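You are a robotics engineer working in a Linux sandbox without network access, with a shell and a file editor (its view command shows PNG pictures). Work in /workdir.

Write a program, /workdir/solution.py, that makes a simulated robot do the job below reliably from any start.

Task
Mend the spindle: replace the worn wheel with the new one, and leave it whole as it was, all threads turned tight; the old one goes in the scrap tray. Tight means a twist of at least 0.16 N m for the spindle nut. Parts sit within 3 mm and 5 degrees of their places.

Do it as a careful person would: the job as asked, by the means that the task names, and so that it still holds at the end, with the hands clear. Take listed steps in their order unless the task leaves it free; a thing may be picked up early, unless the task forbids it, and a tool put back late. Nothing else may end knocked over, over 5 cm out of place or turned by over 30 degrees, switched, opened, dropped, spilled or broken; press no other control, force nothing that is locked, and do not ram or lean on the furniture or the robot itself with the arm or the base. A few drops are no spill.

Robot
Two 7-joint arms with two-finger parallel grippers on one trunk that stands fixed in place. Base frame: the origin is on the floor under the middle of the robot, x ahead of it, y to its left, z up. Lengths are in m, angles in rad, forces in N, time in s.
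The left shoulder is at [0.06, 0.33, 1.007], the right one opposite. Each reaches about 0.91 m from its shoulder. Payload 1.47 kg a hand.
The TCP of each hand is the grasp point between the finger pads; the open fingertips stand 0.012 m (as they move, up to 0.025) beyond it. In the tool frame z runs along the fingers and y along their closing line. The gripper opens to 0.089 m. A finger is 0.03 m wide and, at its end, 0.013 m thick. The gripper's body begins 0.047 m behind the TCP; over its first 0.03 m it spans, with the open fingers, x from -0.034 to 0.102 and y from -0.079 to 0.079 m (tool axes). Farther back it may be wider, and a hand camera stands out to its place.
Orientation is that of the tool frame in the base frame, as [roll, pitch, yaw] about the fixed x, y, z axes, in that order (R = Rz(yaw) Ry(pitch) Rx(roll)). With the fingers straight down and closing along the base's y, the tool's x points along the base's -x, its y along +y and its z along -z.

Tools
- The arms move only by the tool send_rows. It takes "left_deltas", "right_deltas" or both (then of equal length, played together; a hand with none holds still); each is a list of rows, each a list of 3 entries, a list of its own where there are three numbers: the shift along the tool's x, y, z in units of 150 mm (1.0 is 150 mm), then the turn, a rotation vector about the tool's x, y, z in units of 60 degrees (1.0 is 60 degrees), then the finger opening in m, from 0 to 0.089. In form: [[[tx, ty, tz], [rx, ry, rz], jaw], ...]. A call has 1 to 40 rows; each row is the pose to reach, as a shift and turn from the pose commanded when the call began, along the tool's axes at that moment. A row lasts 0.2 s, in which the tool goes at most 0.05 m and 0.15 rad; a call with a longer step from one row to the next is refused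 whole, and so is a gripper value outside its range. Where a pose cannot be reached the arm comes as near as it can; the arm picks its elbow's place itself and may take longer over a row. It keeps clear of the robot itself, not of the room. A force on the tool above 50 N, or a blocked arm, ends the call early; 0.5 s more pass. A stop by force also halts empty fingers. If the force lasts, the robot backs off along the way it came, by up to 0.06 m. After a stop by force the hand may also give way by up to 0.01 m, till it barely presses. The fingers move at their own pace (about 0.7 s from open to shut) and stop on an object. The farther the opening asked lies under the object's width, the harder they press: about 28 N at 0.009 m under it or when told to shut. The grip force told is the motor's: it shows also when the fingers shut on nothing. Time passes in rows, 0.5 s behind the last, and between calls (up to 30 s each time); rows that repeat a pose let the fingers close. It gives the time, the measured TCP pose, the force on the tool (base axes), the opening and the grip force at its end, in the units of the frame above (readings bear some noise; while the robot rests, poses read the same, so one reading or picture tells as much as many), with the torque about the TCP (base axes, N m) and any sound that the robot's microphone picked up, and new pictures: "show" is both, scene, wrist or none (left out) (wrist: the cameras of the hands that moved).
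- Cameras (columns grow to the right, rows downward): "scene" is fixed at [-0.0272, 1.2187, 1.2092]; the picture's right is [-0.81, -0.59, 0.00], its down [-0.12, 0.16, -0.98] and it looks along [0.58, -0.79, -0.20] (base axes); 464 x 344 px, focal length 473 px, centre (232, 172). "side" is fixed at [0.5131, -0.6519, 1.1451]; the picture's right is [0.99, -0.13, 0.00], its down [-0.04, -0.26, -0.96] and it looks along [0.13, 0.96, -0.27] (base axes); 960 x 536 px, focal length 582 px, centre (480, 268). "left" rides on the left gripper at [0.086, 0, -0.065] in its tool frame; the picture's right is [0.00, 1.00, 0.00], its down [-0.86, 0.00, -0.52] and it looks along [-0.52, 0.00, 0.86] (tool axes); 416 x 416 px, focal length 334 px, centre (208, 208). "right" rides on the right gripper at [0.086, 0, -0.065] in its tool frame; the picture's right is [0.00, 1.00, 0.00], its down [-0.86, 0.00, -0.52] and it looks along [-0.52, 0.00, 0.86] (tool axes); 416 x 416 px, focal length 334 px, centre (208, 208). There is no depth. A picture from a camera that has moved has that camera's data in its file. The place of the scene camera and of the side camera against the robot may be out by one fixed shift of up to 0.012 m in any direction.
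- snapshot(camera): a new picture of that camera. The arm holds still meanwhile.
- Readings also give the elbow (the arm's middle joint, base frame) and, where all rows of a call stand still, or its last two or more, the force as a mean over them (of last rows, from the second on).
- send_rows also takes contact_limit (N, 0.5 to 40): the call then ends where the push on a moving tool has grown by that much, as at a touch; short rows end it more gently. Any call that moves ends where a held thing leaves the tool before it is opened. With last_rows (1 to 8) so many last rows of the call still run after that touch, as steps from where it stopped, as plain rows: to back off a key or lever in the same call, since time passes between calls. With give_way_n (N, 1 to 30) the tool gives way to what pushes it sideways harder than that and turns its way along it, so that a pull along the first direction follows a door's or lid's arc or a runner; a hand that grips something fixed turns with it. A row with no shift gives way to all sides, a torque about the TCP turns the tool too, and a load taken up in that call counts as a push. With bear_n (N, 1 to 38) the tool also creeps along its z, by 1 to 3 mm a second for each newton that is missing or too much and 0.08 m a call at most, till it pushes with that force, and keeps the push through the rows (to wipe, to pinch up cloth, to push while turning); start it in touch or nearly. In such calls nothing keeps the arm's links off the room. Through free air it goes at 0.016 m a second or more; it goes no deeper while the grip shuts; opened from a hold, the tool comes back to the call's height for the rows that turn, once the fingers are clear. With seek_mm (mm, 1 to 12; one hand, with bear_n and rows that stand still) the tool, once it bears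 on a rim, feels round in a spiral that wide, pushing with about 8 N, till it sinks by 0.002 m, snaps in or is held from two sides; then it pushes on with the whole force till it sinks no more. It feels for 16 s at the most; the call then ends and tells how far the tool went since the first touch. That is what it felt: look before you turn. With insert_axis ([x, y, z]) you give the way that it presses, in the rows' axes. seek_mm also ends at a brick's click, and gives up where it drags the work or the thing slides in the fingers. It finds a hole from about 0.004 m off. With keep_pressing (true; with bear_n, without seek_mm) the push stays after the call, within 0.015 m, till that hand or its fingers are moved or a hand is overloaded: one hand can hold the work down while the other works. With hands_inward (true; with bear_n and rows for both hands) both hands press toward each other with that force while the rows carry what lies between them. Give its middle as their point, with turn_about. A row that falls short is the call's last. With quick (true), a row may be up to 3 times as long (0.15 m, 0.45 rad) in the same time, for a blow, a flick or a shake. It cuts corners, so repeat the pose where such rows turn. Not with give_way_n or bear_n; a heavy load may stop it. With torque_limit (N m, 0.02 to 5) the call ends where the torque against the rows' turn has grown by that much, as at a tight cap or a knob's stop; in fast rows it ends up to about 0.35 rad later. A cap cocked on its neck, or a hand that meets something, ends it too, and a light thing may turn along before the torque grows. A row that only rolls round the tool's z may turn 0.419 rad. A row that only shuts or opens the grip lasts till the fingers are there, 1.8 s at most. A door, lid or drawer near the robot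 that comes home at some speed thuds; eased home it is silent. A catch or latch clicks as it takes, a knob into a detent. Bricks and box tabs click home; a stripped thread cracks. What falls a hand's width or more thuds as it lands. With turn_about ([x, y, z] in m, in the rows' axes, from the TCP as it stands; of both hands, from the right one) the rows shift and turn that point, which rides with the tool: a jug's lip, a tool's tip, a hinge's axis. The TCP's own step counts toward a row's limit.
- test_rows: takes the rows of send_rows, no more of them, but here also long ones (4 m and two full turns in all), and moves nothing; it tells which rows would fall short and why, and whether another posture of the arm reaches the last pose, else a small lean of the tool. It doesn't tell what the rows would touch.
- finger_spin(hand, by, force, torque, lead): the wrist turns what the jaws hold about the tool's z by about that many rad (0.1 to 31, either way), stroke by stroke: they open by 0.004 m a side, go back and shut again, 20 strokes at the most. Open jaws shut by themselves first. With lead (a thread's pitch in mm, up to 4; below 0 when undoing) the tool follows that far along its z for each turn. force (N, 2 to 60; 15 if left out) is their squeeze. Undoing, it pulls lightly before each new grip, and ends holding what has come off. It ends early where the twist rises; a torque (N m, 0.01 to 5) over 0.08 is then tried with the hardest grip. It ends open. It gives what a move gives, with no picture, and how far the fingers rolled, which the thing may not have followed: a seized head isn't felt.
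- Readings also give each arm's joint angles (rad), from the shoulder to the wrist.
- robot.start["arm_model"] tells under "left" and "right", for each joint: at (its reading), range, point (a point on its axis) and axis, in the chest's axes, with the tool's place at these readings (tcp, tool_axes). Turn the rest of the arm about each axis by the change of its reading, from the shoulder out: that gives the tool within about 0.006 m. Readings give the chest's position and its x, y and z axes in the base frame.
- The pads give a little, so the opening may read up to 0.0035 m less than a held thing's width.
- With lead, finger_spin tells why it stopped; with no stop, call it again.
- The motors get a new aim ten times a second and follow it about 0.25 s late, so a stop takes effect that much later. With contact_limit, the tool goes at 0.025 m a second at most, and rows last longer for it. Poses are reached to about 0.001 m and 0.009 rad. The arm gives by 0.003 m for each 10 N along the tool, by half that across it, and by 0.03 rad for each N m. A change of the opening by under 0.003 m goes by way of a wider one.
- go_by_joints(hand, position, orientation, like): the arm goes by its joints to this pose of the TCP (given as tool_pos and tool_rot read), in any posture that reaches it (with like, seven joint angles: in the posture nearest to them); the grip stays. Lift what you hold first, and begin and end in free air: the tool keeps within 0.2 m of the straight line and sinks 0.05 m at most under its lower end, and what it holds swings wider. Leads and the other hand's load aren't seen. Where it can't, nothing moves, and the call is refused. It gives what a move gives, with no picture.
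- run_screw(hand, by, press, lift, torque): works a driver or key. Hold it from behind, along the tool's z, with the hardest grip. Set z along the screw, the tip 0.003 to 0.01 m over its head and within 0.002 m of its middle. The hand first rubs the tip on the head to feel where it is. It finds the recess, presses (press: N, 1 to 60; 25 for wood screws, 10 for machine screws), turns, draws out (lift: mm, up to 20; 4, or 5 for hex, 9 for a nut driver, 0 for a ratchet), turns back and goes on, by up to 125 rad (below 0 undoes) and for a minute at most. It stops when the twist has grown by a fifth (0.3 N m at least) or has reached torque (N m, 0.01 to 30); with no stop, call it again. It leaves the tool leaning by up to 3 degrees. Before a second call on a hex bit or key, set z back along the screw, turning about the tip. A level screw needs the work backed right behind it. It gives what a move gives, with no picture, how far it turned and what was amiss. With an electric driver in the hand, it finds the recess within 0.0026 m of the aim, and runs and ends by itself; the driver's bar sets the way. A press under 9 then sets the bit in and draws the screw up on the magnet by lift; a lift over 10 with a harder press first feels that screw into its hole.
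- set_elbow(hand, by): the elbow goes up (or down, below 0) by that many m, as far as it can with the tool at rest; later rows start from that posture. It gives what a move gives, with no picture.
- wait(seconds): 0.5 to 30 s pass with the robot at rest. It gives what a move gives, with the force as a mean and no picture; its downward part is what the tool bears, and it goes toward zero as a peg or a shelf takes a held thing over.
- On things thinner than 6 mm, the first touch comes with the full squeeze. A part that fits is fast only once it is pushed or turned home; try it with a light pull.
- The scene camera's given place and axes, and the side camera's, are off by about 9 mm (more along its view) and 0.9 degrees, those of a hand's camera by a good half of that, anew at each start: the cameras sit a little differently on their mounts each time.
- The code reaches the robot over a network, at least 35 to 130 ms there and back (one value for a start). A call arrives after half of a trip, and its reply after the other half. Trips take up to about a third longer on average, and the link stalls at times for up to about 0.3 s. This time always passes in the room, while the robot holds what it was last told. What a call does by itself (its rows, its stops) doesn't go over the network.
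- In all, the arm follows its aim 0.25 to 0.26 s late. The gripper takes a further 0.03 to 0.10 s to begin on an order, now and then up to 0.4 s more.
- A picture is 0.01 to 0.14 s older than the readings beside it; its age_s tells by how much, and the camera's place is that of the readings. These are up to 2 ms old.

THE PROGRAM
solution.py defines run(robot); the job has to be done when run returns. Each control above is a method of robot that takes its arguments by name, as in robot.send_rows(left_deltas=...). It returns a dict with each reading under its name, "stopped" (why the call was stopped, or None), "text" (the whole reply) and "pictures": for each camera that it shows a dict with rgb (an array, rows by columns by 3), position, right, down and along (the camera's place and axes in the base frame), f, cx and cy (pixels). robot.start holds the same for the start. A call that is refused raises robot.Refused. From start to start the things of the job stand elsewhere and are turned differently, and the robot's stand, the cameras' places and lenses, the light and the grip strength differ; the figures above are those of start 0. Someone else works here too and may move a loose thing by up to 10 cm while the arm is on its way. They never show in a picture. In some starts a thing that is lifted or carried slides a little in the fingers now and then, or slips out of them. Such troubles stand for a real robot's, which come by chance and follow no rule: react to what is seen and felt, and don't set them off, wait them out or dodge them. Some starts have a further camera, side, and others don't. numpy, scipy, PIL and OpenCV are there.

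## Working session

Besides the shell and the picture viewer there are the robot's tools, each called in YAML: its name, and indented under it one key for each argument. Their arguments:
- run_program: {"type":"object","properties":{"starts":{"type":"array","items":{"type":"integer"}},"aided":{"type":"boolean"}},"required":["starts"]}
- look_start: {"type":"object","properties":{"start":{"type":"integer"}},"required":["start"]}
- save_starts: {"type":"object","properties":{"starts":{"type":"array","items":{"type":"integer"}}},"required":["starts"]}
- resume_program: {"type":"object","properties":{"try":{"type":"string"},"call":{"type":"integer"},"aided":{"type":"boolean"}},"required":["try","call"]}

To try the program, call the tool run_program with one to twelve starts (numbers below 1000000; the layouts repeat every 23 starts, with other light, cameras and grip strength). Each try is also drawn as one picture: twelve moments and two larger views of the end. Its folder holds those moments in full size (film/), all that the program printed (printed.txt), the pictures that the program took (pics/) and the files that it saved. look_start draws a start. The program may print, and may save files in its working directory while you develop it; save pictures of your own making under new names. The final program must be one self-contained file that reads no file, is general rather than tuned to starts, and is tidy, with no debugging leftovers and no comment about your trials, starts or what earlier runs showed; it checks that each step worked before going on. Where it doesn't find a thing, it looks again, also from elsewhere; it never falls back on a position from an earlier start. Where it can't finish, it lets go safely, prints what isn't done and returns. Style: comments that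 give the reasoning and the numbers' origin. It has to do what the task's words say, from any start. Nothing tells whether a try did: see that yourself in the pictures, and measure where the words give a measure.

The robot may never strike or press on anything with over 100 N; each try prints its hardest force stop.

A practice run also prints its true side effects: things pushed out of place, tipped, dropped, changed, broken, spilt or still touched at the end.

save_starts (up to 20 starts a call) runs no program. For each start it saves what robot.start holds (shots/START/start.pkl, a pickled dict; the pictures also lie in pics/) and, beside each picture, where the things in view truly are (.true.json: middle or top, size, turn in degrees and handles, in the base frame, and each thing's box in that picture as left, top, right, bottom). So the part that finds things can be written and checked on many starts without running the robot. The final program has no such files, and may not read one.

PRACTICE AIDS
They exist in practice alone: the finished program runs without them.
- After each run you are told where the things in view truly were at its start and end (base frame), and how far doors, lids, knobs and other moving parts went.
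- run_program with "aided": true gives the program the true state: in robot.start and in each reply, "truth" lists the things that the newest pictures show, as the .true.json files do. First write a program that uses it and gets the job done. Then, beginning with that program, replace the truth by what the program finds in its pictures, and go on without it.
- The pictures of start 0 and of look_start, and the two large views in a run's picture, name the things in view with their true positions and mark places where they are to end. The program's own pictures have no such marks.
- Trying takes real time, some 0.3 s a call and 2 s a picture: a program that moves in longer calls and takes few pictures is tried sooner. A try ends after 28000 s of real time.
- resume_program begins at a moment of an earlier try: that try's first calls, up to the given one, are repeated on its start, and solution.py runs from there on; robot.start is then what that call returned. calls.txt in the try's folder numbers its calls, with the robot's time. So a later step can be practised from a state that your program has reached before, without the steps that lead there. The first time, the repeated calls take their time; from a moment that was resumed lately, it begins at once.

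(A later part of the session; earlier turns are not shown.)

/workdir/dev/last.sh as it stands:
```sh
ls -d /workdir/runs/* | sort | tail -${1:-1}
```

run_program:
  starts: [0]
  aided: true

```text
start 0: the program ran to its end; ended at 394 s after 124 calls; force stops 0; side effects: rh worn is still touched; picture: runs/011_start0/film.png
truly, at the start (base frame, m): backing flange middle [0.705, 0.25, 0.82], turned -90.0 degrees; sanding drum middle [0.705, 0.25, 0.834], turned -90.0 degrees; spacer middle [0.705, 0.25, 0.849], turned -90.0 degrees; new wheel middle [0.629, 0.422, 0.748], turned 120.0 degrees; clamp flange middle [0.705, 0.25, 0.876], turned -90.0 degrees; spindle nut middle [0.705, 0.25, 0.892], turned -90.0 degrees; dust hood middle [0.718, 0.25, 0.909], turned -90.0 degrees; worn wheel middle [0.705, 0.25, 0.863], turned -90.0 degrees; scrap top [0.645, -0.05, 0.744], turned -90.0 degrees
truly, at the end (base frame, m): backing flange middle [0.705, 0.25, 0.82], turned -90.0 degrees; sanding drum middle [0.705, 0.25, 0.834], turned -90.0 degrees; spacer middle [0.705, 0.25, 0.849], turned -90.0 degrees; new wheel middle [0.629, 0.422, 0.748], turned 120.0 degrees; clamp flange middle [0.581, 0.219, 0.745], turned -90.0 degrees; spindle nut middle [0.583, 0.319, 0.75], turned -85.0 degrees; dust hood middle [0.649, 0.099, 0.755], turned -89.0 degrees; worn wheel middle [0.705, 0.249, 0.954], turned -90.0 degrees; scrap top [0.645, -0.05, 0.744], turned -90.0 degrees; scrap tray middle [0.645, -0.05, 0.755], turned -90.0 degrees; leaflet middle [1.043, 0.396, 0.873], turned -87.0 degrees
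05, 0.25, 0.876], -90.0, 0)]
       [('clamp flange', [0.708, 0.25, 0.91], -90.0, 1)]
touch (3, 0) | 328.3 [0.7068, 0.2501, 0.9207] F [-2.0, 0.1, -0.8] w 0.0383 ['stopped in row 4 (left hand): touch']
seek | 332.8 [0.7051, 0.2502, 0.8978] F [-0.4, -0.4, 0.4] w 0.0383 ['the left tool went since the first touch: [-0.0026, 0.0, -0.0228]', 'stopped in row 3 (left hand): it sank and bears again, or is held from two sides; the commanded pose is now the measured one']
       [('clamp flange', [0.705, 0.25, 0.876], -90.0, 1)]
       [('clamp flange', [0.706, 0.253, 0.911], -90.0, 1)]
touch (0, 3) | 337.6 [0.7052, 0.253, 0.9197] F [0.9, -0.7, 0.4] w 0.0383 ['stopped in row 5 (left hand): touch']
seek | 341.9 [0.7046, 0.25, 0.8973] F [-0.1, -0.7, 0.6] w 0.0383 ['the left tool went since the first touch: [-0.0008, -0.001, -0.0068]', 'stopped in row 3 (left hand): it sank and bears again, or is held from two sides; the commanded pose is now the measured one']
       [('clamp flange', [0.705, 0.25, 0.876], -90.0, 0)]
       [('worn wheel', [0.706, 0.25, 0.909], -89.0, 0)]
touch (0, 0) | 363.4 [0.7048, 0.2501, 0.8797] F [-0.8, -0.3, 0.0] w 0.0583 ['stopped in row 12 (left hand): touch']
seek | 368.6 [0.7044, 0.2508, 0.8795] F [0.2, 0.2, -1.4] w 0.0583 ['the left tool went since the first touch: [-0.001, -0.0001, 0.0]', 'stopped in row 3 (left hand): it sank and bears again, or is held from two sides; the commanded pose is now the measured one']
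       [('worn wheel', [0.705, 0.25, 0.863], -89.0, 0)]
       [('worn wheel', [0.708, 0.251, 0.909], -90.0, 1)]
touch (3, 0) | 373.7 [0.7078, 0.2502, 0.9195] F [-1.3, 0.6, 0.3] w 0.0583 ['stopped in row 4 (left hand): touch']
seek | 379.3 [0.7046, 0.2503, 0.8797] F [-0.5, -0.6, 1.2] w 0.0583 ['the left tool went since the first touch: [-0.0029, 0.0003, -0.039]', 'stopped in row 3 (left hand): it sank and bears again, or is held from two sides; the commanded pose is now the measured one']
       [('worn wheel', [0.705, 0.25, 0.863], -90.0, 1)]
       [('worn wheel', [0.706, 0.253, 0.909], -90.0, 1)]
touch (0, 3) | 385.1 [0.704, 0.2516, 0.9017] F [0.4, -1.7, -0.4] w 0.0583 ['stopped in row 7 (left hand): touch']
seek | 389.3 [0.7052, 0.2501, 0.8786] F [1.0, -0.6, 0.9] w 0.0583 ['the left tool went since the first touch: [-0.0003, -0.0021, -0.0228]', 'stopped in row 3 (left hand): it sank and bears again, or is held from two sides; the commanded pose is now the measured one']
       [('worn wheel', [0.705, 0.25, 0.863], -90.0, 0)]
```

```bash
cd /workdir; head -48 $(bash dev/last.sh)/printed.txt
```

```text
grip | 7.0 [0.7404, 0.2495, 0.9422] F [-0.4, -1.1, -0.3] w 0.0279 []
up | 9.0 [0.7382, 0.2517, 0.9724] F [-0.5, 0.5, -0.2] w 0.0279 ['heard: pop']
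       [('dust hood', [0.717, 0.25, 0.933], -90.0, 0)]
touch (0, 0) | 11.7 [0.7391, 0.2505, 0.944] F [-0.5, -0.3, 0.4] w 0.0279 ['stopped in row 6 (left hand): touch']
seek | 13.8 [0.7395, 0.2498, 0.9428] F [-0.3, -0.9, 0.2] w 0.0279 ['the left tool went since the first touch: [0.0001, -0.0002, -0.0007]', 'heard: snap', 'stopped in row 3 (left hand): it sank and bears again, or is held from two sides; the commanded pose is now the measured one']
       [('dust hood', [0.718, 0.25, 0.909], -90.0, 0)]
up | 15.8 [0.7393, 0.2501, 0.9711] F [0.3, -0.4, 0.0] w 0.0279 ['heard: pop']
       [('dust hood', [0.719, 0.25, 0.933], -90.0, 0)]
touch (2, 0) | 18.1 [0.7401, 0.2502, 0.9516] F [-0.6, -0.1, -1.0] w 0.0279 ['stopped in row 5 (left hand): touch']
seek | 21.0 [0.739, 0.249, 0.942] F [-1.1, -0.7, -0.2] w 0.0279 ['the left tool went since the first touch: [-0.0009, 0.0002, -0.001]', 'heard: snap', 'stopped in row 3 (left hand): it sank and bears again, or is held from two sides; the commanded pose is now the measured one']
       [('dust hood', [0.718, 0.25, 0.909], -90.0, 0)]
up | 23.0 [0.7388, 0.249, 0.9709] F [-0.2, 0.9, -0.4] w 0.0279 ['heard: pop']
       [('dust hood', [0.715, 0.252, 0.933], -90.0, 0)]
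touch (-2, 2) | 25.3 [0.7383, 0.2527, 0.9526] F [0.3, -0.1, 0.6] w 0.0279 ['stopped in row 5 (left hand): touch']
seek | 29.4 [0.7405, 0.2499, 0.9422] F [1.4, -1.2, 0.1] w 0.0279 ['the left tool went since the first touch: [0.0025, -0.0023, -0.0112]', 'heard: snap', 'stopped in row 3 (left hand): it sank and bears again, or is held from two sides; the commanded pose is now the measured one']
       [('dust hood', [0.718, 0.25, 0.909], -90.0, 0)]
up | 31.4 [0.7392, 0.2496, 0.9709] F [-0.1, 0.0, -1.1] w 0.0279 ['heard: pop']
       [('dust hood', [0.717, 0.247, 0.934], -90.0, 0)]
touch (0, -3) | 33.8 [0.7397, 0.2477, 0.953] F [-0.7, 0.0, -0.3] w 0.0279 ['stopped in row 5 (left hand): touch']
seek | 51.0 [0.745, 0.245, 0.9475] F [-1.0, 1.4, 6.3] w 0.0279 ['the left tool went since the first touch: [0.0055, -0.0019, -0.0055]']
       [('dust hood', [0.726, 0.245, 0.91], -88.0, 12)]
up | 53.1 [0.7448, 0.244, 0.9716] F [-0.6, 0.3, -0.7] w 0.0279 []
down | 59.5 [0.6603, 0.0997, 0.7911] F [0.2, 0.9, 0.7] w 0.0279 ['stopped in row 8 (left hand): touch']
       [('dust hood', [0.649, 0.099, 0.755], -89.0, 17)]
spin | 128.5 [0.7058, 0.2493, 0.9149] F [-0.3, 0.3, 0.1] w 0.0482 ['fingers rolled: -12.601', 'strokes: 6']
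       [('spindle nut', [0.705, 0.25, 0.894], -88.0, 0)]
spin | 194.2 [0.7053, 0.2496, 0.9162] F [-0.8, 0.8, 0.6] w 0.048 ['fingers rolled: -12.601', 'strokes: 6']
       [('spindle nut', [0.705, 0.25, 0.897], -87.0, 0)]
spin | 258.0 [0.7057, 0.2494, 0.9241] F [-0.2, -0.1, 0.2] w 0.0318 ['fingers rolled: -12.601', 'strokes: 6', 'stopped: it has come off its thread and is still held']
       [('spindle nut', [0.705, 0.25, 0.904], -84.0, 0)]
       [('spindle nut', [0.705, 0.25, 0.915], -86.0, 0)]
touch (0, 0) | 262.2 [0.7043, 0.2492, 0.919] F [0.3, -0.7, 0.7] w 0.0318 ['stopped in row 6 (left hand): touch']
seek | 279.4 [0.7042, 0.2493, 0.9187] F [2.0, -2.5, 4.3] w 0.0318 ['the left tool went since the first touch: [-0.0001, 0.0001, -0.0002]']
       [('spindle nut', [0.705, 0.25, 0.899], -87.0, 0)]
       [('spindle nut', [0.708, 0.25, 0.916], -86.0, 0)]
touch (3, 0) | 283.5 [0.7068, 0.25, 0.9242] F [0.5, 0.6, 0.9] w 0.0318 ['stopped in row 5 (left hand): touch']
seek | 287.3 [0.7048, 0.2505, 0.9181] F [1.1, -0.7, 0.0] w 0.0318 ['the left tool went since the first touch: [-0.003, -0.0001, -0.0059]', 'stopped in row 3 (left hand): it sank and bears again, or is held from two sides; the commanded pose is now the measured one']
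       [('spindle nut', [0.705, 0.25, 0.899], -85.0, 0)]
       [('spindle nut', [0.705, 0.253, 0.916], -85.0, 0)]
touch (0, 3) | 291.4 [0.7063, 0.2521, 0.9246] F [0.3, -0.9, 0.3] w 0.0318 ['stopped in row 5 (left hand): touch']
seek | 294.9 [0.7045, 0.2502, 0.9189] F [0.7, -0.4, 0.0] w 0.0315 ['the left tool went since the first touch: [-0.0008, -0.0027, -0.0059]', 'stopped in row 3 (left hand): it sank and bears again, or is held from two sides; the commanded pose is now the measured one']
       [('spindle nut', [0.705, 0.25, 0.899], -85.0, 0)]
       [('clamp flange', [0.705, 0.25, 0.911], -90.0, 0)]
touch (0, 0) | 317.0 [0.705, 0.2492, 0.9025] F [-0.7, -0.6, -1.6] w 0.0383 ['stopped in row 8 (left hand): touch']
seek | 323.2 [0.7037, 0.2497, 0.8969] F [-0.6, -0.4, 0.1] w 0.0383 ['the left tool went since the first touch: [-0.0011, 0.0, 0.0]', 'stopped in row 3 (left hand): it sank and bears again, or is held from two sides; the commanded pose is now the measured one']
       [('clamp flange', [0.705, 0.25, 0.876], -90.0, 0)]
       [('clamp flange', [0.708, 0.25, 0.91], -90.0, 1)]
touch (3, 0) | 328.3 [0.7068, 0.2501, 0.9207] F [-2.0, 0.1, -0.8] w 0.0383 ['stopped in row 4 (left hand): touch']
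```

```bash
cd /workdir; ls -la . dev v runs | head -150; cat dev/base.py; cat dev/kin.py
```

```text
.:
total 40
drwxr-xr-x  8 agent agent 4096 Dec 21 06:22 .
drwxr-xr-x 22 root  root  4096 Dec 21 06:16 ..
drwxr-xr-x  2 agent agent 4096 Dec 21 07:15 dev
drwxr-xr-x  2 agent agent 4096 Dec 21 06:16 pics
drwxr-xr-x 12 agent agent 4096 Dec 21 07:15 runs
drwxr-xr-x 25 agent agent 4096 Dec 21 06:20 shots
-rw-r--r--  1 agent agent 6771 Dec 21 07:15 solution.py
drwxr-xr-x  3 agent agent 4096 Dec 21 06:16 start0
drwxr-xr-x  2 agent agent 4096 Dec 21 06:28 v

dev:
total 88
drwxr-xr-x 2 agent agent 4096 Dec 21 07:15 .
drwxr-xr-x 8 agent agent 4096 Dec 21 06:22 ..
-rw-r--r-- 1 agent agent 1761 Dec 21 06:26 arm_model0.pkl
-rw-r--r-- 1 agent agent 2399 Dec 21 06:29 ba0.py
-rw-r--r-- 1 agent agent 3255 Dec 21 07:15 base.py
-rw-r--r-- 1 agent agent 1387 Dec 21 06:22 e1.py
-rw-r--r-- 1 agent agent 1443 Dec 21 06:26 e2.py
-rw-r--r-- 1 agent agent 2033 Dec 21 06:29 e3.py
-rw-r--r-- 1 agent agent 2472 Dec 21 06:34 e4.py
-rw-r--r-- 1 agent agent 1652 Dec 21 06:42 e5.py
-rw-r--r-- 1 agent agent 1521 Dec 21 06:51 e6.py
-rw-r--r-- 1 agent agent  778 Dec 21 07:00 e7.py
-rw-r--r-- 1 agent agent 1244 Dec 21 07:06 e8.py
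-rw-r--r-- 1 agent agent 2308 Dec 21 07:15 e9.py
-rw-r--r-- 1 agent agent 2402 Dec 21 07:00 fit_hood.py
-rw-r--r-- 1 agent agent 2699 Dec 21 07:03 fit_hood2.py
-rw-r--r-- 1 agent agent 3088 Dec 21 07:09 fit_hood3.py
-rw-r--r-- 1 agent agent 2804 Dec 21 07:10 fit_hood4.py
-rw-r--r-- 1 agent agent 1208 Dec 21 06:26 kin.py
-rw-r--r-- 1 agent agent   45 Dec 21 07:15 last.sh
-rw-r--r-- 1 agent agent  747 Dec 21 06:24 sheet.py
-rw-r--r-- 1 agent agent 4028 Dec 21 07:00 vis.py

runs:
total 48
drwxr-xr-x 12 agent agent 4096 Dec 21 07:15 .
drwxr-xr-x  8 agent agent 4096 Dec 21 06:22 ..
drwxr-xr-x  4 agent agent 4096 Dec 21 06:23 003_start0
drwxr-xr-x  4 agent agent 4096 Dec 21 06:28 004_start0
drwxr-xr-x  4 agent agent 4096 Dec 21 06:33 005_start0
drwxr-xr-x  4 agent agent 4096 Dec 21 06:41 006_start0
drwxr-xr-x  4 agent agent 4096 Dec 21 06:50 007_start0
drwxr-xr-x  4 agent agent 4096 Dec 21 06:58 008_start0
drwxr-xr-x  4 agent agent 4096 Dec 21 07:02 009_start0
drwxr-xr-x  4 agent agent 4096 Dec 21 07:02 009_start3
drwxr-xr-x  4 agent agent 4096 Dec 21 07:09 010_start0
drwxr-xr-x  4 agent agent 4096 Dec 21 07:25 011_start0

v:
total 11100
drwxr-xr-x 2 agent agent    4096 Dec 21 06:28 .
drwxr-xr-x 8 agent agent    4096 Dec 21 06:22 ..
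-rw-r--r-- 1 agent agent 2242871 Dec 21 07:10 a.png
-rw-r--r-- 1 agent agent  673684 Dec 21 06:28 b.png
-rw-r--r-- 1 agent agent 2373620 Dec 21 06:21 l0.png
-rw-r--r-- 1 agent agent 2223596 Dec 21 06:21 l1.png
-rw-r--r-- 1 agent agent 3835287 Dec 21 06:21 s0.png
import numpy as np, math, time, pickle
from scipy.spatial.transform import Rotation as Rot
def down(yaw, tilt=0.0):
    # fingers down; yaw 0: camera on the robot's side.  tilt>0 swings the fingers away from the camera side
    return Rot.from_euler('z', yaw).as_matrix() @ np.diag([-1.,1,-1]) @ Rot.from_euler('y', -tilt).as_matrix()
class Arm:
    def __init__(s, robot, hand):
        s.r=robot; s.h=hand; s.last=robot.start; s.jaw=0.089
    def take(s, rep): s.last=rep; return rep
    @property
    def p(s): return np.array(s.last[s.h+'_tool_pos'])
    @property
    def R(s): return Rot.from_euler('xyz', s.last[s.h+'_tool_rot']).as_matrix()
    def rows(s,p,R,step=0.04,astep=0.13,jaw=None,p0=None,R0=None):
        p0=s.p if p0 is None else p0; R0=s.R if R0 is None else R0
        d=R0.T@(np.array(p)-p0); w=Rot.from_matrix(R0.T@R).as_rotvec()
        n=max(1,math.ceil(np.linalg.norm(d)/step),math.ceil(np.linalg.norm(w)/astep))
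        j=s.jaw if jaw is None else jaw
        return [[list(d*k/n/0.15),list(w*k/n/(math.pi/3)),j] for k in range(1,n+1)]
    def go(s,p,R=None,step=0.04,jaw=None,hold=0,**kw):
        R=s.R if R is None else R
        if jaw is not None: s.jaw=jaw
        rows=s.rows(p,R,step); rows+= [rows[-1]]*hold
        return s.take(s.r.send_rows(**{s.h+'_deltas':rows},**kw))
    def test(s,p,R):
        return s.r.test_rows(**{s.h+'_deltas':s.rows(p,R,0.05,0.15)})
    def snap(s):
        return s.r.snapshot(camera=s.h)['pictures'][s.h]
    def say(s,t=''):
        l=s.last;h=s.h
        print(t,'| t',l.get('clock'),'p',l[h+'_tool_pos'],'r',l[h+'_tool_rot'],'F',l[h+'_force'],'M',l[h+'_moment'],'w',l[h+'_width'],'g',l[h+'_grip_force'],[x[:150] for x in extra(l)])
def extra(l):
    return [x for x in l['text'].split('\n') if not x.startswith(('left_','right_','clock','chest','left joints allow','right joints allow'))]
def tip(w): return 0.012+math.sqrt(0.055**2-(0.0355-(0.0886-w)/2)**2)-0.042
def truth(rep,*names):
    return [(t['name'],t.get('centre'),t['yaw'],t.get('tilt')) for t in rep.get('truth',[]) if t['name'] in names]
def fine(a,p,R=None,n=2,**kw):
    R=a.R if R is None else R
    for i in range(n):
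        a.go(p,R,hold=1,**kw)
        if np.linalg.norm(a.p-p)<0.0004: break
class Arm2(Arm):
    def anchor(s,p,R,like=None):
        s.cp,s.cR=np.array(p,float),R
        return s.take(s.r.go_by_joints(hand=s.h,position=list(s.cp),orientation=list(Rot.from_matrix(R).as_euler('xyz')),like=list(s.last[s.h+'_joint angles'] if like is None else like)))
    def go(s,p=None,R=None,step=0.04,jaw=None,hold=0,**kw):
        R=s.cR if R is None else R; p=s.cp if p is None else np.array(p,float)
        if jaw is not None: s.jaw=jaw
        rows=s.rows(p,R,step,p0=s.cp,R0=s.cR); rows+= [rows[-1]]*hold
        s.take(s.r.send_rows(**{s.h+'_deltas':rows},**kw))
        s.cp,s.cR=p,R
        if s.last['stopped'] or 'bear_n' in kw or 'give_way_n' in kw: s.cp=s.p
        return s.last
    def say(s,t=''):
        l=s.last;h=s.h
        print(t,'|',l.get('clock'),l[h+'_tool_pos'],'F',l[h+'_force'],'w',l[h+'_width'],[x[:200].replace('the force on the tool changed by as much as was asked; the commanded pose now lies on the row\'s line, as far along as the tool got','touch') for x in extra(l)])
class Kin:
    def __init__(s, m, chest=(0,0,1.007)):
        s.q0=np.array(m['at']); s.lim=np.array(m['range'])
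        s.pt=np.array(m['point'])+chest; s.ax=np.array(m['axis']); s.ax/=np.linalg.norm(s.ax,axis=1)[:,None]
        s.tcp=np.array(m['tcp'])+chest; s.R0=Rot.from_matrix(np.array(m['tool_axes']).T).as_matrix()
    def fk(s,q):
        R=np.eye(3); t=np.zeros(3); P=[];A=[]
        Rs=Rot.from_rotvec(s.ax*(np.asarray(q)-s.q0)[:,None]).as_matrix()
        for i in range(7):
            P.append(R@s.pt[i]+t); A.append(R@s.ax[i])
            t=t+R@(s.pt[i]-Rs[i]@s.pt[i]); R=R@Rs[i]
        return R@s.tcp+t, R@s.R0, np.array(P), np.array(A)
    def ik(s,p,R,q,pref=None):
        q=np.array(q,float)
        for it in range(150):
            pp,RR,P,A=s.fk(q)
            e=np.r_[p-pp,0.3*Rot.from_matrix(R@RR.T).as_rotvec()]
            J=np.vstack([np.cross(A,pp-P).T,0.3*A.T])
            J=np.vstack([J,[0,0,0.1,0,0,0,0]]); e=np.r_[e,-0.1*q[2]]
            dq=J.T@np.linalg.solve(J@J.T+1e-4*np.eye(7),e)
            dq*=min(1,0.3/max(1e-9,np.abs(dq).max()))
            q=np.clip(q+dq,s.lim[:,0],s.lim[:,1])
            if np.abs(dq).max()<1e-4: break
        return q,np.linalg.norm(e[:6])
```

```bash
cd /workdir; cat dev/vis.py; cat dev/sheet.py; cat dev/last.sh; ls dev
```

```text
import numpy as np, cv2, math, json, glob
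from PIL import Image
from scipy.optimize import least_squares
from scipy.spatial.transform import Rotation as Rot
np.set_printoptions(precision=4,suppress=True,linewidth=160)
def loadpic(f):
    c=json.load(open(f[:-4]+'.json')); c['rgb']=np.array(Image.open(f).convert('RGB')); return c
def pose(p=(0,0,0),w=(0,0,0)):
    T=np.eye(4); T[:3,:3]=Rot.from_rotvec(w).as_matrix(); T[:3,3]=p; return T
def ap(T,X): return np.asarray(X)@T[:3,:3].T+T[:3,3]
class View:
    def __init__(s,pic):
        s.rgb=pic['rgb'].astype(np.float32); s.f=pic['f']; s.c=np.array([pic['cx'],pic['cy']])-0.5
        s.nom=np.eye(4); s.nom[:3,:3]=Rot.from_matrix(np.array([pic['right'],pic['down'],pic['along']]).T).as_matrix(); s.nom[:3,3]=pic['position']
        s.cal=np.zeros(8)
    def project(s,X,cal=None):
        cal=s.cal if cal is None else cal
        T=s.nom@pose(cal[:3],cal[3:6]); q=(X-T[:3,3])@T[:3,:3]
        u=q[:,:2]/np.maximum(q[:,2:],0.01)
        return u*s.f*(1+cal[6])*(1+cal[7]*np.minimum(1,(u*u).sum(1,keepdims=True)))+s.c
def ring(r,z,x=0,y=0,n=48):
    a=np.arange(n)*2*np.pi/n; return np.c_[x+r*np.cos(a),y+r*np.sin(a),np.full(n,z)]
def rbox(x0,x1,y0,y1,z0,z1,b=0.0):
    P=[]
    for z,i in ((z0,b),(z0+b,0),(z1-b,0),(z1,b)):
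        for x,sx in ((x0,1),(x1,-1)):
            for y,sy in ((y0,1),(y1,-1)): P+=[(x+sx*(i+b),y+sy*i,z),(x+sx*i,y+sy*(i+b),z)]
    return np.array(P)
def mask_of(v,bodies,grow=0):
    m=np.zeros(v.rgb.shape[:2],np.uint8)
    for B in bodies: cv2.fillConvexPoly(m,np.round(cv2.convexHull(v.project(B).astype(np.float32))*16).astype(np.int32),1,shift=4)
    return cv2.dilate(m,np.ones((2*grow+1,)*2,np.uint8)) if grow else m
def look(img,uv):
    return cv2.remap(img,uv[...,0].astype(np.float32),uv[...,1].astype(np.float32),cv2.INTER_LINEAR,borderMode=cv2.BORDER_REPLICATE)
def outline(v,bodies,hide=(),sp=3):
    """returns per sample: index a, index b, fraction, normal"""
    m=mask_of(v,bodies); h=mask_of(v,hide,3); out=[];off=0
    for B in bodies:
        uv=v.project(B); I=cv2.convexHull(uv.astype(np.float32),returnPoints=False)[:,0]; c=uv[I].mean(0)
        for i,j in zip(I,np.roll(I,-1)):
            d=uv[j]-uv[i];L=np.linalg.norm(d)
            if L<0.7: continue
            n=np.array([d[1],-d[0]])/L; n*=np.sign(n@(uv[i]-c)); k=max(1,round(L/sp))
            for t in (np.arange(k)+.5)/k: out.append((off+i,off+j,t,*n))
        off+=len(B)
    out=np.array(out); X=np.vstack(bodies); uv=v.project(pts(X,out))
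    o=np.round(uv+2.5*out[:,3:]).astype(int); p=np.round(uv).astype(int); H,W=m.shape
    ok=(o>3).all(1)&(o<[W-4,H-4]).all(1)&(p>3).all(1)&(p<[W-4,H-4]).all(1); out,o,p=out[ok],o[ok],p[ok]
    return out[(m[o[:,1],o[:,0]]==0)&(h[p[:,1],p[:,0]]==0)]
def pts(X,o): return X[o[:,0].astype(int)]*(1-o[:,2:3])+X[o[:,1].astype(int)]*o[:,2:3]
def find_edges(img,uv,n,r):
    t=np.arange(-r-2,r+2.01,0.5); tg=np.c_[-n[:,1],n[:,0]]
    P=sum(look(img,uv[:,None]+t[None,:,None]*n[:,None]+k*tg[:,None]) for k in (-1,0,1))/3
    g=P[:,:-4]-P[:,4:]; t=t[2:-2]
    if g.ndim==3: g=np.linalg.norm(g,axis=2)
    i=1+np.argmax((g*(1-0.4*(t/(r+1))**2))[:,1:-1],1); k=np.arange(len(i)); a,b,c=g[k,i-1],g[k,i],g[k,i+1]
    s=t[i]+0.5*np.clip((a-c)/(2*np.minimum(a-2*b+c,-1e-6)),-1,1)
    return uv+s[:,None]*n,b
def yellow(v): return (v.rgb[...,0]+v.rgb[...,1])/2-v.rgb[...,2]
def draw(v,uv,found=None,sc=2):
    im=cv2.resize(v.rgb.astype(np.uint8),None,fx=sc,fy=sc,interpolation=cv2.INTER_CUBIC)
    for p in uv: cv2.circle(im,tuple(np.round((p+.5)*sc-.5).astype(int).tolist()),1,(255,0,255),-1)
    if found is not None:
        for p in found: cv2.circle(im,tuple(np.round((p+.5)*sc-.5).astype(int).tolist()),0,(0,255,255),-1)
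    return im
def save(ims,f,cols=3):
    h=max(i.shape[0] for i in ims);w=max(i.shape[1] for i in ims)
    S=np.zeros((h*((len(ims)+cols-1)//cols),w*min(cols,len(ims)),3),np.uint8)
    for k,i in enumerate(ims): S[k//cols*h:k//cols*h+i.shape[0],k%cols*w:k%cols*w+i.shape[1]]=i
    Image.fromarray(S).save(f)
import sys,glob
from PIL import Image, ImageDraw
def sheet(files,out,cols=4,sc=1.0,crop=None,rot=False):
    ims=[Image.open(f).convert('RGB') for f in files]
    if crop: ims=[i.crop(crop) for i in ims]
    if rot: ims=[i.rotate(180) for i in ims]
    ims=[i.resize((int(i.size[0]*sc),int(i.size[1]*sc)),Image.LANCZOS) for i in ims]
    w=max(i.size[0] for i in ims);h=max(i.size[1] for i in ims)
    S=Image.new('RGB',(w*min(cols,len(ims)),h*((len(ims)+cols-1)//cols)))
    for k,im in enumerate(ims):
        ImageDraw.Draw(im).text((3,3),files[k].split('/')[-1][:-4],fill=(255,0,255))
        S.paste(im,((k%cols)*w,(k//cols)*h))
    S.save(out)
if __name__=='__main__':
    sheet(sys.argv[4:],sys.argv[1],int(sys.argv[2]),float(sys.argv[3]))
ls -d /workdir/runs/* | sort | tail -${1:-1}
arm_model0.pkl
ba0.py
base.py
e1.py
e2.py
e3.py
e4.py
e5.py
e6.py
e7.py
e8.py
e9.py
fit_hood.py
fit_hood2.py
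fit_hood3.py
fit_hood4.py
kin.py
last.sh
sheet.py
vis.py
```

```bash
cd /workdir; cat dev/fit_hood4.py; cat dev/e8.py; cat dev/e9.py; cat shots/0/pics/*left.true.json | head -150; nproc; python3 -c "import cv2,scipy,numpy;print(cv2.__version__,scipy.__version__,numpy.__version__)"
```

```text
import sys; sys.path.insert(0,'dev')
from vis import *
import pickle; L=pickle.load(open(sys.argv[2]+'/views.pkl','rb')); F=['%03d_left.png'%i for i in range(len(L))]
V=[View(l[0]) for l in L]
def TT(p,R):
    T=np.eye(4);T[:3,:3]=R;T[:3,3]=p;return T
Ms=np.array([np.linalg.inv(TT(l[1],l[2]))@v.nom for l,v in zip(L,V)]); print('mount',Ms.mean(0),Ms.std(0)[:3,3])
E=np.array([np.r_[l[1]-l[4],Rot.from_matrix(l[2]@l[5].T).as_rotvec()] for l in L])*1000
print('read-cmd',E[:28].mean(0),E[:28].std(0),E[28:].mean(0),E[28:].std(0))

MO=Ms.mean(0); MO[:3,3]=(0.086,0,-0.065); MO[:3,:3]=Rot.from_matrix(MO[:3,:3]).as_matrix()
print('ori diff',np.std([Rot.from_matrix(m[:3,:3]@MO[:3,:3].T).as_rotvec() for m in Ms],0)*1000)
wp=np.array(eval(sys.argv[3]),float);wp/=wp.sum();wr=np.array(eval(sys.argv[4]),float);wr/=wr.sum()
for l,v in zip(L,V):
    C=v.nom@np.linalg.inv(MO)
    v.nom=TT(wp@np.array([l[4],l[1],C[:3,3]]),Rot.from_matrix(np.array([l[5],l[2],C[:3,:3]])).mean(weights=wr).as_matrix())@MO


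O=np.array([0.705,0.25,0.74])
names='R cx zb zt x0 x1 hy zk px pr pz bx0 bx1 by bz'.split()
d0=np.array([0.036,0,0.167,0.172,0.045,0.061,0.05,0.150,0.036,0.014,0.196,-0.06,0.075,0.075,0.008])
def model(d):
    R,cx,zb,zt,x0,x1,hy,zk,px,pr,pz,bx0,bx1,by,bz=d;b=0.0007
    a=np.linspace(np.pi/2,1.5*np.pi,33)
    plate=np.vstack([np.r_[np.c_[cx+(R-i)*np.cos(a),(R-i)*np.sin(a),np.full(33,z)],[[x0+0.005,R-i,z],[x0+0.005,i-R,z]]] for z,i in ((zb,b),(zb+b,0),(zt-b,0),(zt,b))])
    block=rbox(x0,x1,-hy,hy,zk,zt,b)
    port=np.vstack([ring(pr,zt,px),ring(pr,pz-b,px),ring(pr-b,pz,px)])
    base=rbox(bx0,bx1,-by,by,0,bz,b)
    return [plate+O,block+O],[port+O],[base+O]
col=rbox(0.044,0.063,-0.051,0.051,0.0,0.152)+O; motor=rbox(-0.037,0.037,-0.037,0.037,0.0,0.07)+O; stack=np.vstack([ring(0.031,0.07),ring(0.031,0.14)])+O
cal=np.array([-0.009,0,0,-0.004,0,-0.003,0,0]);d=d0.copy()
def maps(v):
    r=v.rgb; return yellow(v),-r.max(2),-(r[...,1]-r[...,0])*2
free=np.array([1,1,1,1,1,1,int(sys.argv[1]),int(sys.argv[1])])
for rad in (14,8,5,4,4):
    obs=[]
    for v in V:
        v.cal=cal; M=model(d)
        for k,hide in enumerate((M[1],[],M[0]+M[1]+[col,motor,stack])):
            o=outline(v,M[k],hide)
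            if len(o)==0: continue
            f,s=find_edges(maps(v)[k],v.project(pts(np.vstack(M[k]),o)),o[:,3:],rad); ok=s>(25,25,12)[k]
            obs.append((v,k,o[ok],f[ok]))
    def res(x):
        M=[np.vstack(m) for m in model(x[8:])]
        return np.concatenate([((v.project(pts(M[k],o),x[:8]*free)-f)*o[:,3:]).sum(1) for v,k,o,f in obs]+[(x[8:]-d0)/0.003,x[:8]*10,[(x[8+10]-0.196)*1e5]])
    s=least_squares(res,np.r_[cal,d],loss='cauchy',f_scale=rad/5,x_scale=0.001); cal=s.x[:8]*free;d=s.x[8:]
print('cal',cal,'mad',np.median(abs(s.fun)),dict(zip(names,np.round(d*1000,2).tolist())))
def run(robot):
    a=Arm(robot,'left'); k=Kin(robot.start['arm_model']['left'])
    def gbj(p,R,like=None):
        a.take(robot.go_by_joints(hand='left',position=list(p),orientation=list(Rot.from_matrix(R).as_euler('xyz')),like=list(like)))
    p=np.array([0.62,0.25,1.08]); R=down(math.pi*0.2)
    q,e=k.ik(p,R,[0,0.8,0,1.8,0,1,-1.5]); gbj(p,R,q)
    cp,cR=p,R
    log=[]
    def rec():
        a.take(robot.wait(seconds=0.5))
        pic=robot.snapshot(camera='left')['pictures']['left']
        log.append((dict(pic),a.p,a.R,a.last['left_joint angles'],cp,cR))
    for yaw in (30,90,135,180,225,270,330):
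        for z,x,tilt in ((0.98,0.72,0),(1.06,0.68,0),(1.0,0.70,0.3),(1.03,0.66,0.0)):
            R=Rot.from_euler('y',-tilt).as_matrix()@down(math.radians(yaw)); p=np.array((x,0.25,z))
            rows=a.rows(p,R,p0=cp,R0=cR); robot.send_rows(left_deltas=rows); cp,cR=p,R
            rec()
    for i in range(4):
        cp=np.array([0.70+0.003*i,0.25,1.0]); cR=down(math.pi*1.3); gbj(cp,cR,a.last['left_joint angles']); rec()
    for i in range(12):
        p=cp+np.array([(0.0005,0,0),(0,0.0005,0),(0,0,0.0005)][i//4]); robot.send_rows(left_deltas=a.rows(p,cR,p0=cp,R0=cR)); cp=p; rec()
    pickle.dump(log,open('views.pkl','wb'))
def run(robot):
    a=Arm2(robot,'left'); k=Kin(robot.start['arm_model']['left'])
    def T(*n): print('      ',truth(robot.snapshot(camera='left'),*n))
    D=down(math.pi); H=Rot.from_euler('y',-0.17).as_matrix()@D
    p=np.array([0.62,0.25,1.08]); R=down(math.pi*0.7)
    a.anchor(p,R,k.ik(p,R,[0,0.8,0,1.8,0,1,-1.5])[0])
    G=np.array([0.739,0.25,0.941])
    a.go(G+[0,0,0.04],H,jaw=0.05); a.go(G); a.go(jaw=0.0); a.say('grip')
    for o in [(0,0),(2,0),(-2,2),(0,-3)]:
        a.go(a.cp+[0,0,0.03],step=0.005); a.say('up'); a.anchor(G+[o[0]/1e3,o[1]/1e3,0.025],H); T('dust hood')
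        a.go(a.cp-[0,0,0.027],step=0.005,contact_limit=3); a.say('touch %s'%(o,))
        a.go(hold=2,bear_n=12,seek_mm=4,insert_axis=list(H.T@[0,0,-1])); a.say('seek'); T('dust hood')
    a.go(a.cp+[0,0,0.03],step=0.005); a.say('up'); a.anchor(G+[0,0,0.04],H)
    a.go((0.66,0.10,1.0)); H2=Rot.from_euler('y',-0.29).as_matrix()@H
    a.go((0.66,0.10,0.82),H2); a.go((0.66,0.10,0.77),step=0.005,contact_limit=3); a.say('down'); a.go(jaw=0.05); a.go(a.cp+[0,0,0.05]); T('dust hood')
    a.go((0.66,0.10,1.0),D); 
    for i in range(4):
        a.anchor((0.705,0.25,0.97),D); a.go((0.705,0.25,0.9115+0.0025*i),jaw=0.05)
        a.take(robot.finger_spin(hand='left',by=-12.6,lead=-1.25,torque=0.6)); a.say('spin'); T('spindle nut')
        a.cp,a.cR=a.p,a.R
        if a.last['stopped']: break
        a.go(a.cp+[0,0,0.04])
    a.jaw=0.0
    def tests(name,z0,z1,offs):
        for o in offs:
            a.go((a.cp[0],a.cp[1],z0+0.01),step=0.005); a.anchor((0.705+o[0]/1e3,0.25+o[1]/1e3,z0),D); T(name)
            a.go((a.cp[0],a.cp[1],z1),step=0.005,contact_limit=3); a.say('touch %s'%(o,))
            a.go(hold=2,bear_n=6,seek_mm=4); a.say('seek'); T(name)
        a.go((a.cp[0],a.cp[1],0.97),step=0.005)
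    def park(y):
        a.go((0.58,y,0.97),D); a.go((0.58,y,0.79)); a.go((0.58,y,0.755),step=0.005,contact_limit=3); a.go(jaw=0.07); a.go((0.58,y,0.97))
    tests('spindle nut',0.935,0.91,[(0,0),(3,0),(0,3)]); park(0.32)
    a.anchor((0.705,0.25,0.97),D); a.go((0.705,0.25,0.897),jaw=0.06); a.go(jaw=0.0)
    tests('clamp flange',0.932,0.89,[(0,0),(3,0),(0,3)]); park(0.22)
    a.anchor((0.705,0.25,0.97),D); a.go((0.705,0.25,0.8775),jaw=0.072); a.go(jaw=0.0)
    tests('worn wheel',0.925,0.87,[(0,0),(3,0),(0,3)])
{"time_s": 0.0, "things": [{"name": "backing flange", "centre": [0.705, 0.25, 0.82], "size": [0.042, 0.042, 0.01], "yaw": -90.0, "tilt": 0, "foot_top_z": [0.815, 0.825], "box": [156, 254, 177, 260]}, {"name": "sanding drum", "centre": [0.705, 0.25, 0.834], "size": [0.05, 0.05, 0.018], "yaw": -90.0, "tilt": 0, "foot_top_z": [0.825, 0.843], "box": [149, 256, 180, 275]}, {"name": "spacer", "centre": [0.705, 0.25, 0.849], "size": [0.024, 0.024, 0.012], "yaw": -90.0, "tilt": 0, "foot_top_z": [0.843, 0.855]}, {"name": "new wheel", "centre": [0.629, 0.422, 0.748], "size": [0.058, 0.058, 0.016], "yaw": 120.0, "tilt": 0, "foot_top_z": [0.74, 0.756], "box": [247, 190, 280, 222]}, {"name": "clamp flange", "centre": [0.705, 0.25, 0.876], "size": [0.038, 0.038, 0.01], "yaw": -90.0, "tilt": 0, "foot_top_z": [0.871, 0.881], "box": [150, 277, 174, 290]}, {"name": "spindle nut", "centre": [0.705, 0.25, 0.892], "size": [0.032, 0.032, 0.02], "yaw": -90.0, "tilt": 0, "foot_top_z": [0.882, 0.902]}, {"name": "dust hood", "centre": [0.718, 0.25, 0.909], "size": [0.1, 0.097, 0.054], "yaw": -90.0, "tilt": 0, "foot_top_z": [0.882, 0.936], "box": [129, 286, 194, 341]}, {"name": "worn wheel", "centre": [0.705, 0.25, 0.863], "size": [0.058, 0.058, 0.016], "yaw": -90.0, "tilt": 0, "foot_top_z":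 [0.855, 0.871], "box": [144, 266, 181, 293]}, {"name": "scrap", "top": [0.645, -0.05, 0.744], "size": [0.122, 0.122], "yaw": -90.0}]}2
4.12.0 1.16.1 2.3.5
```

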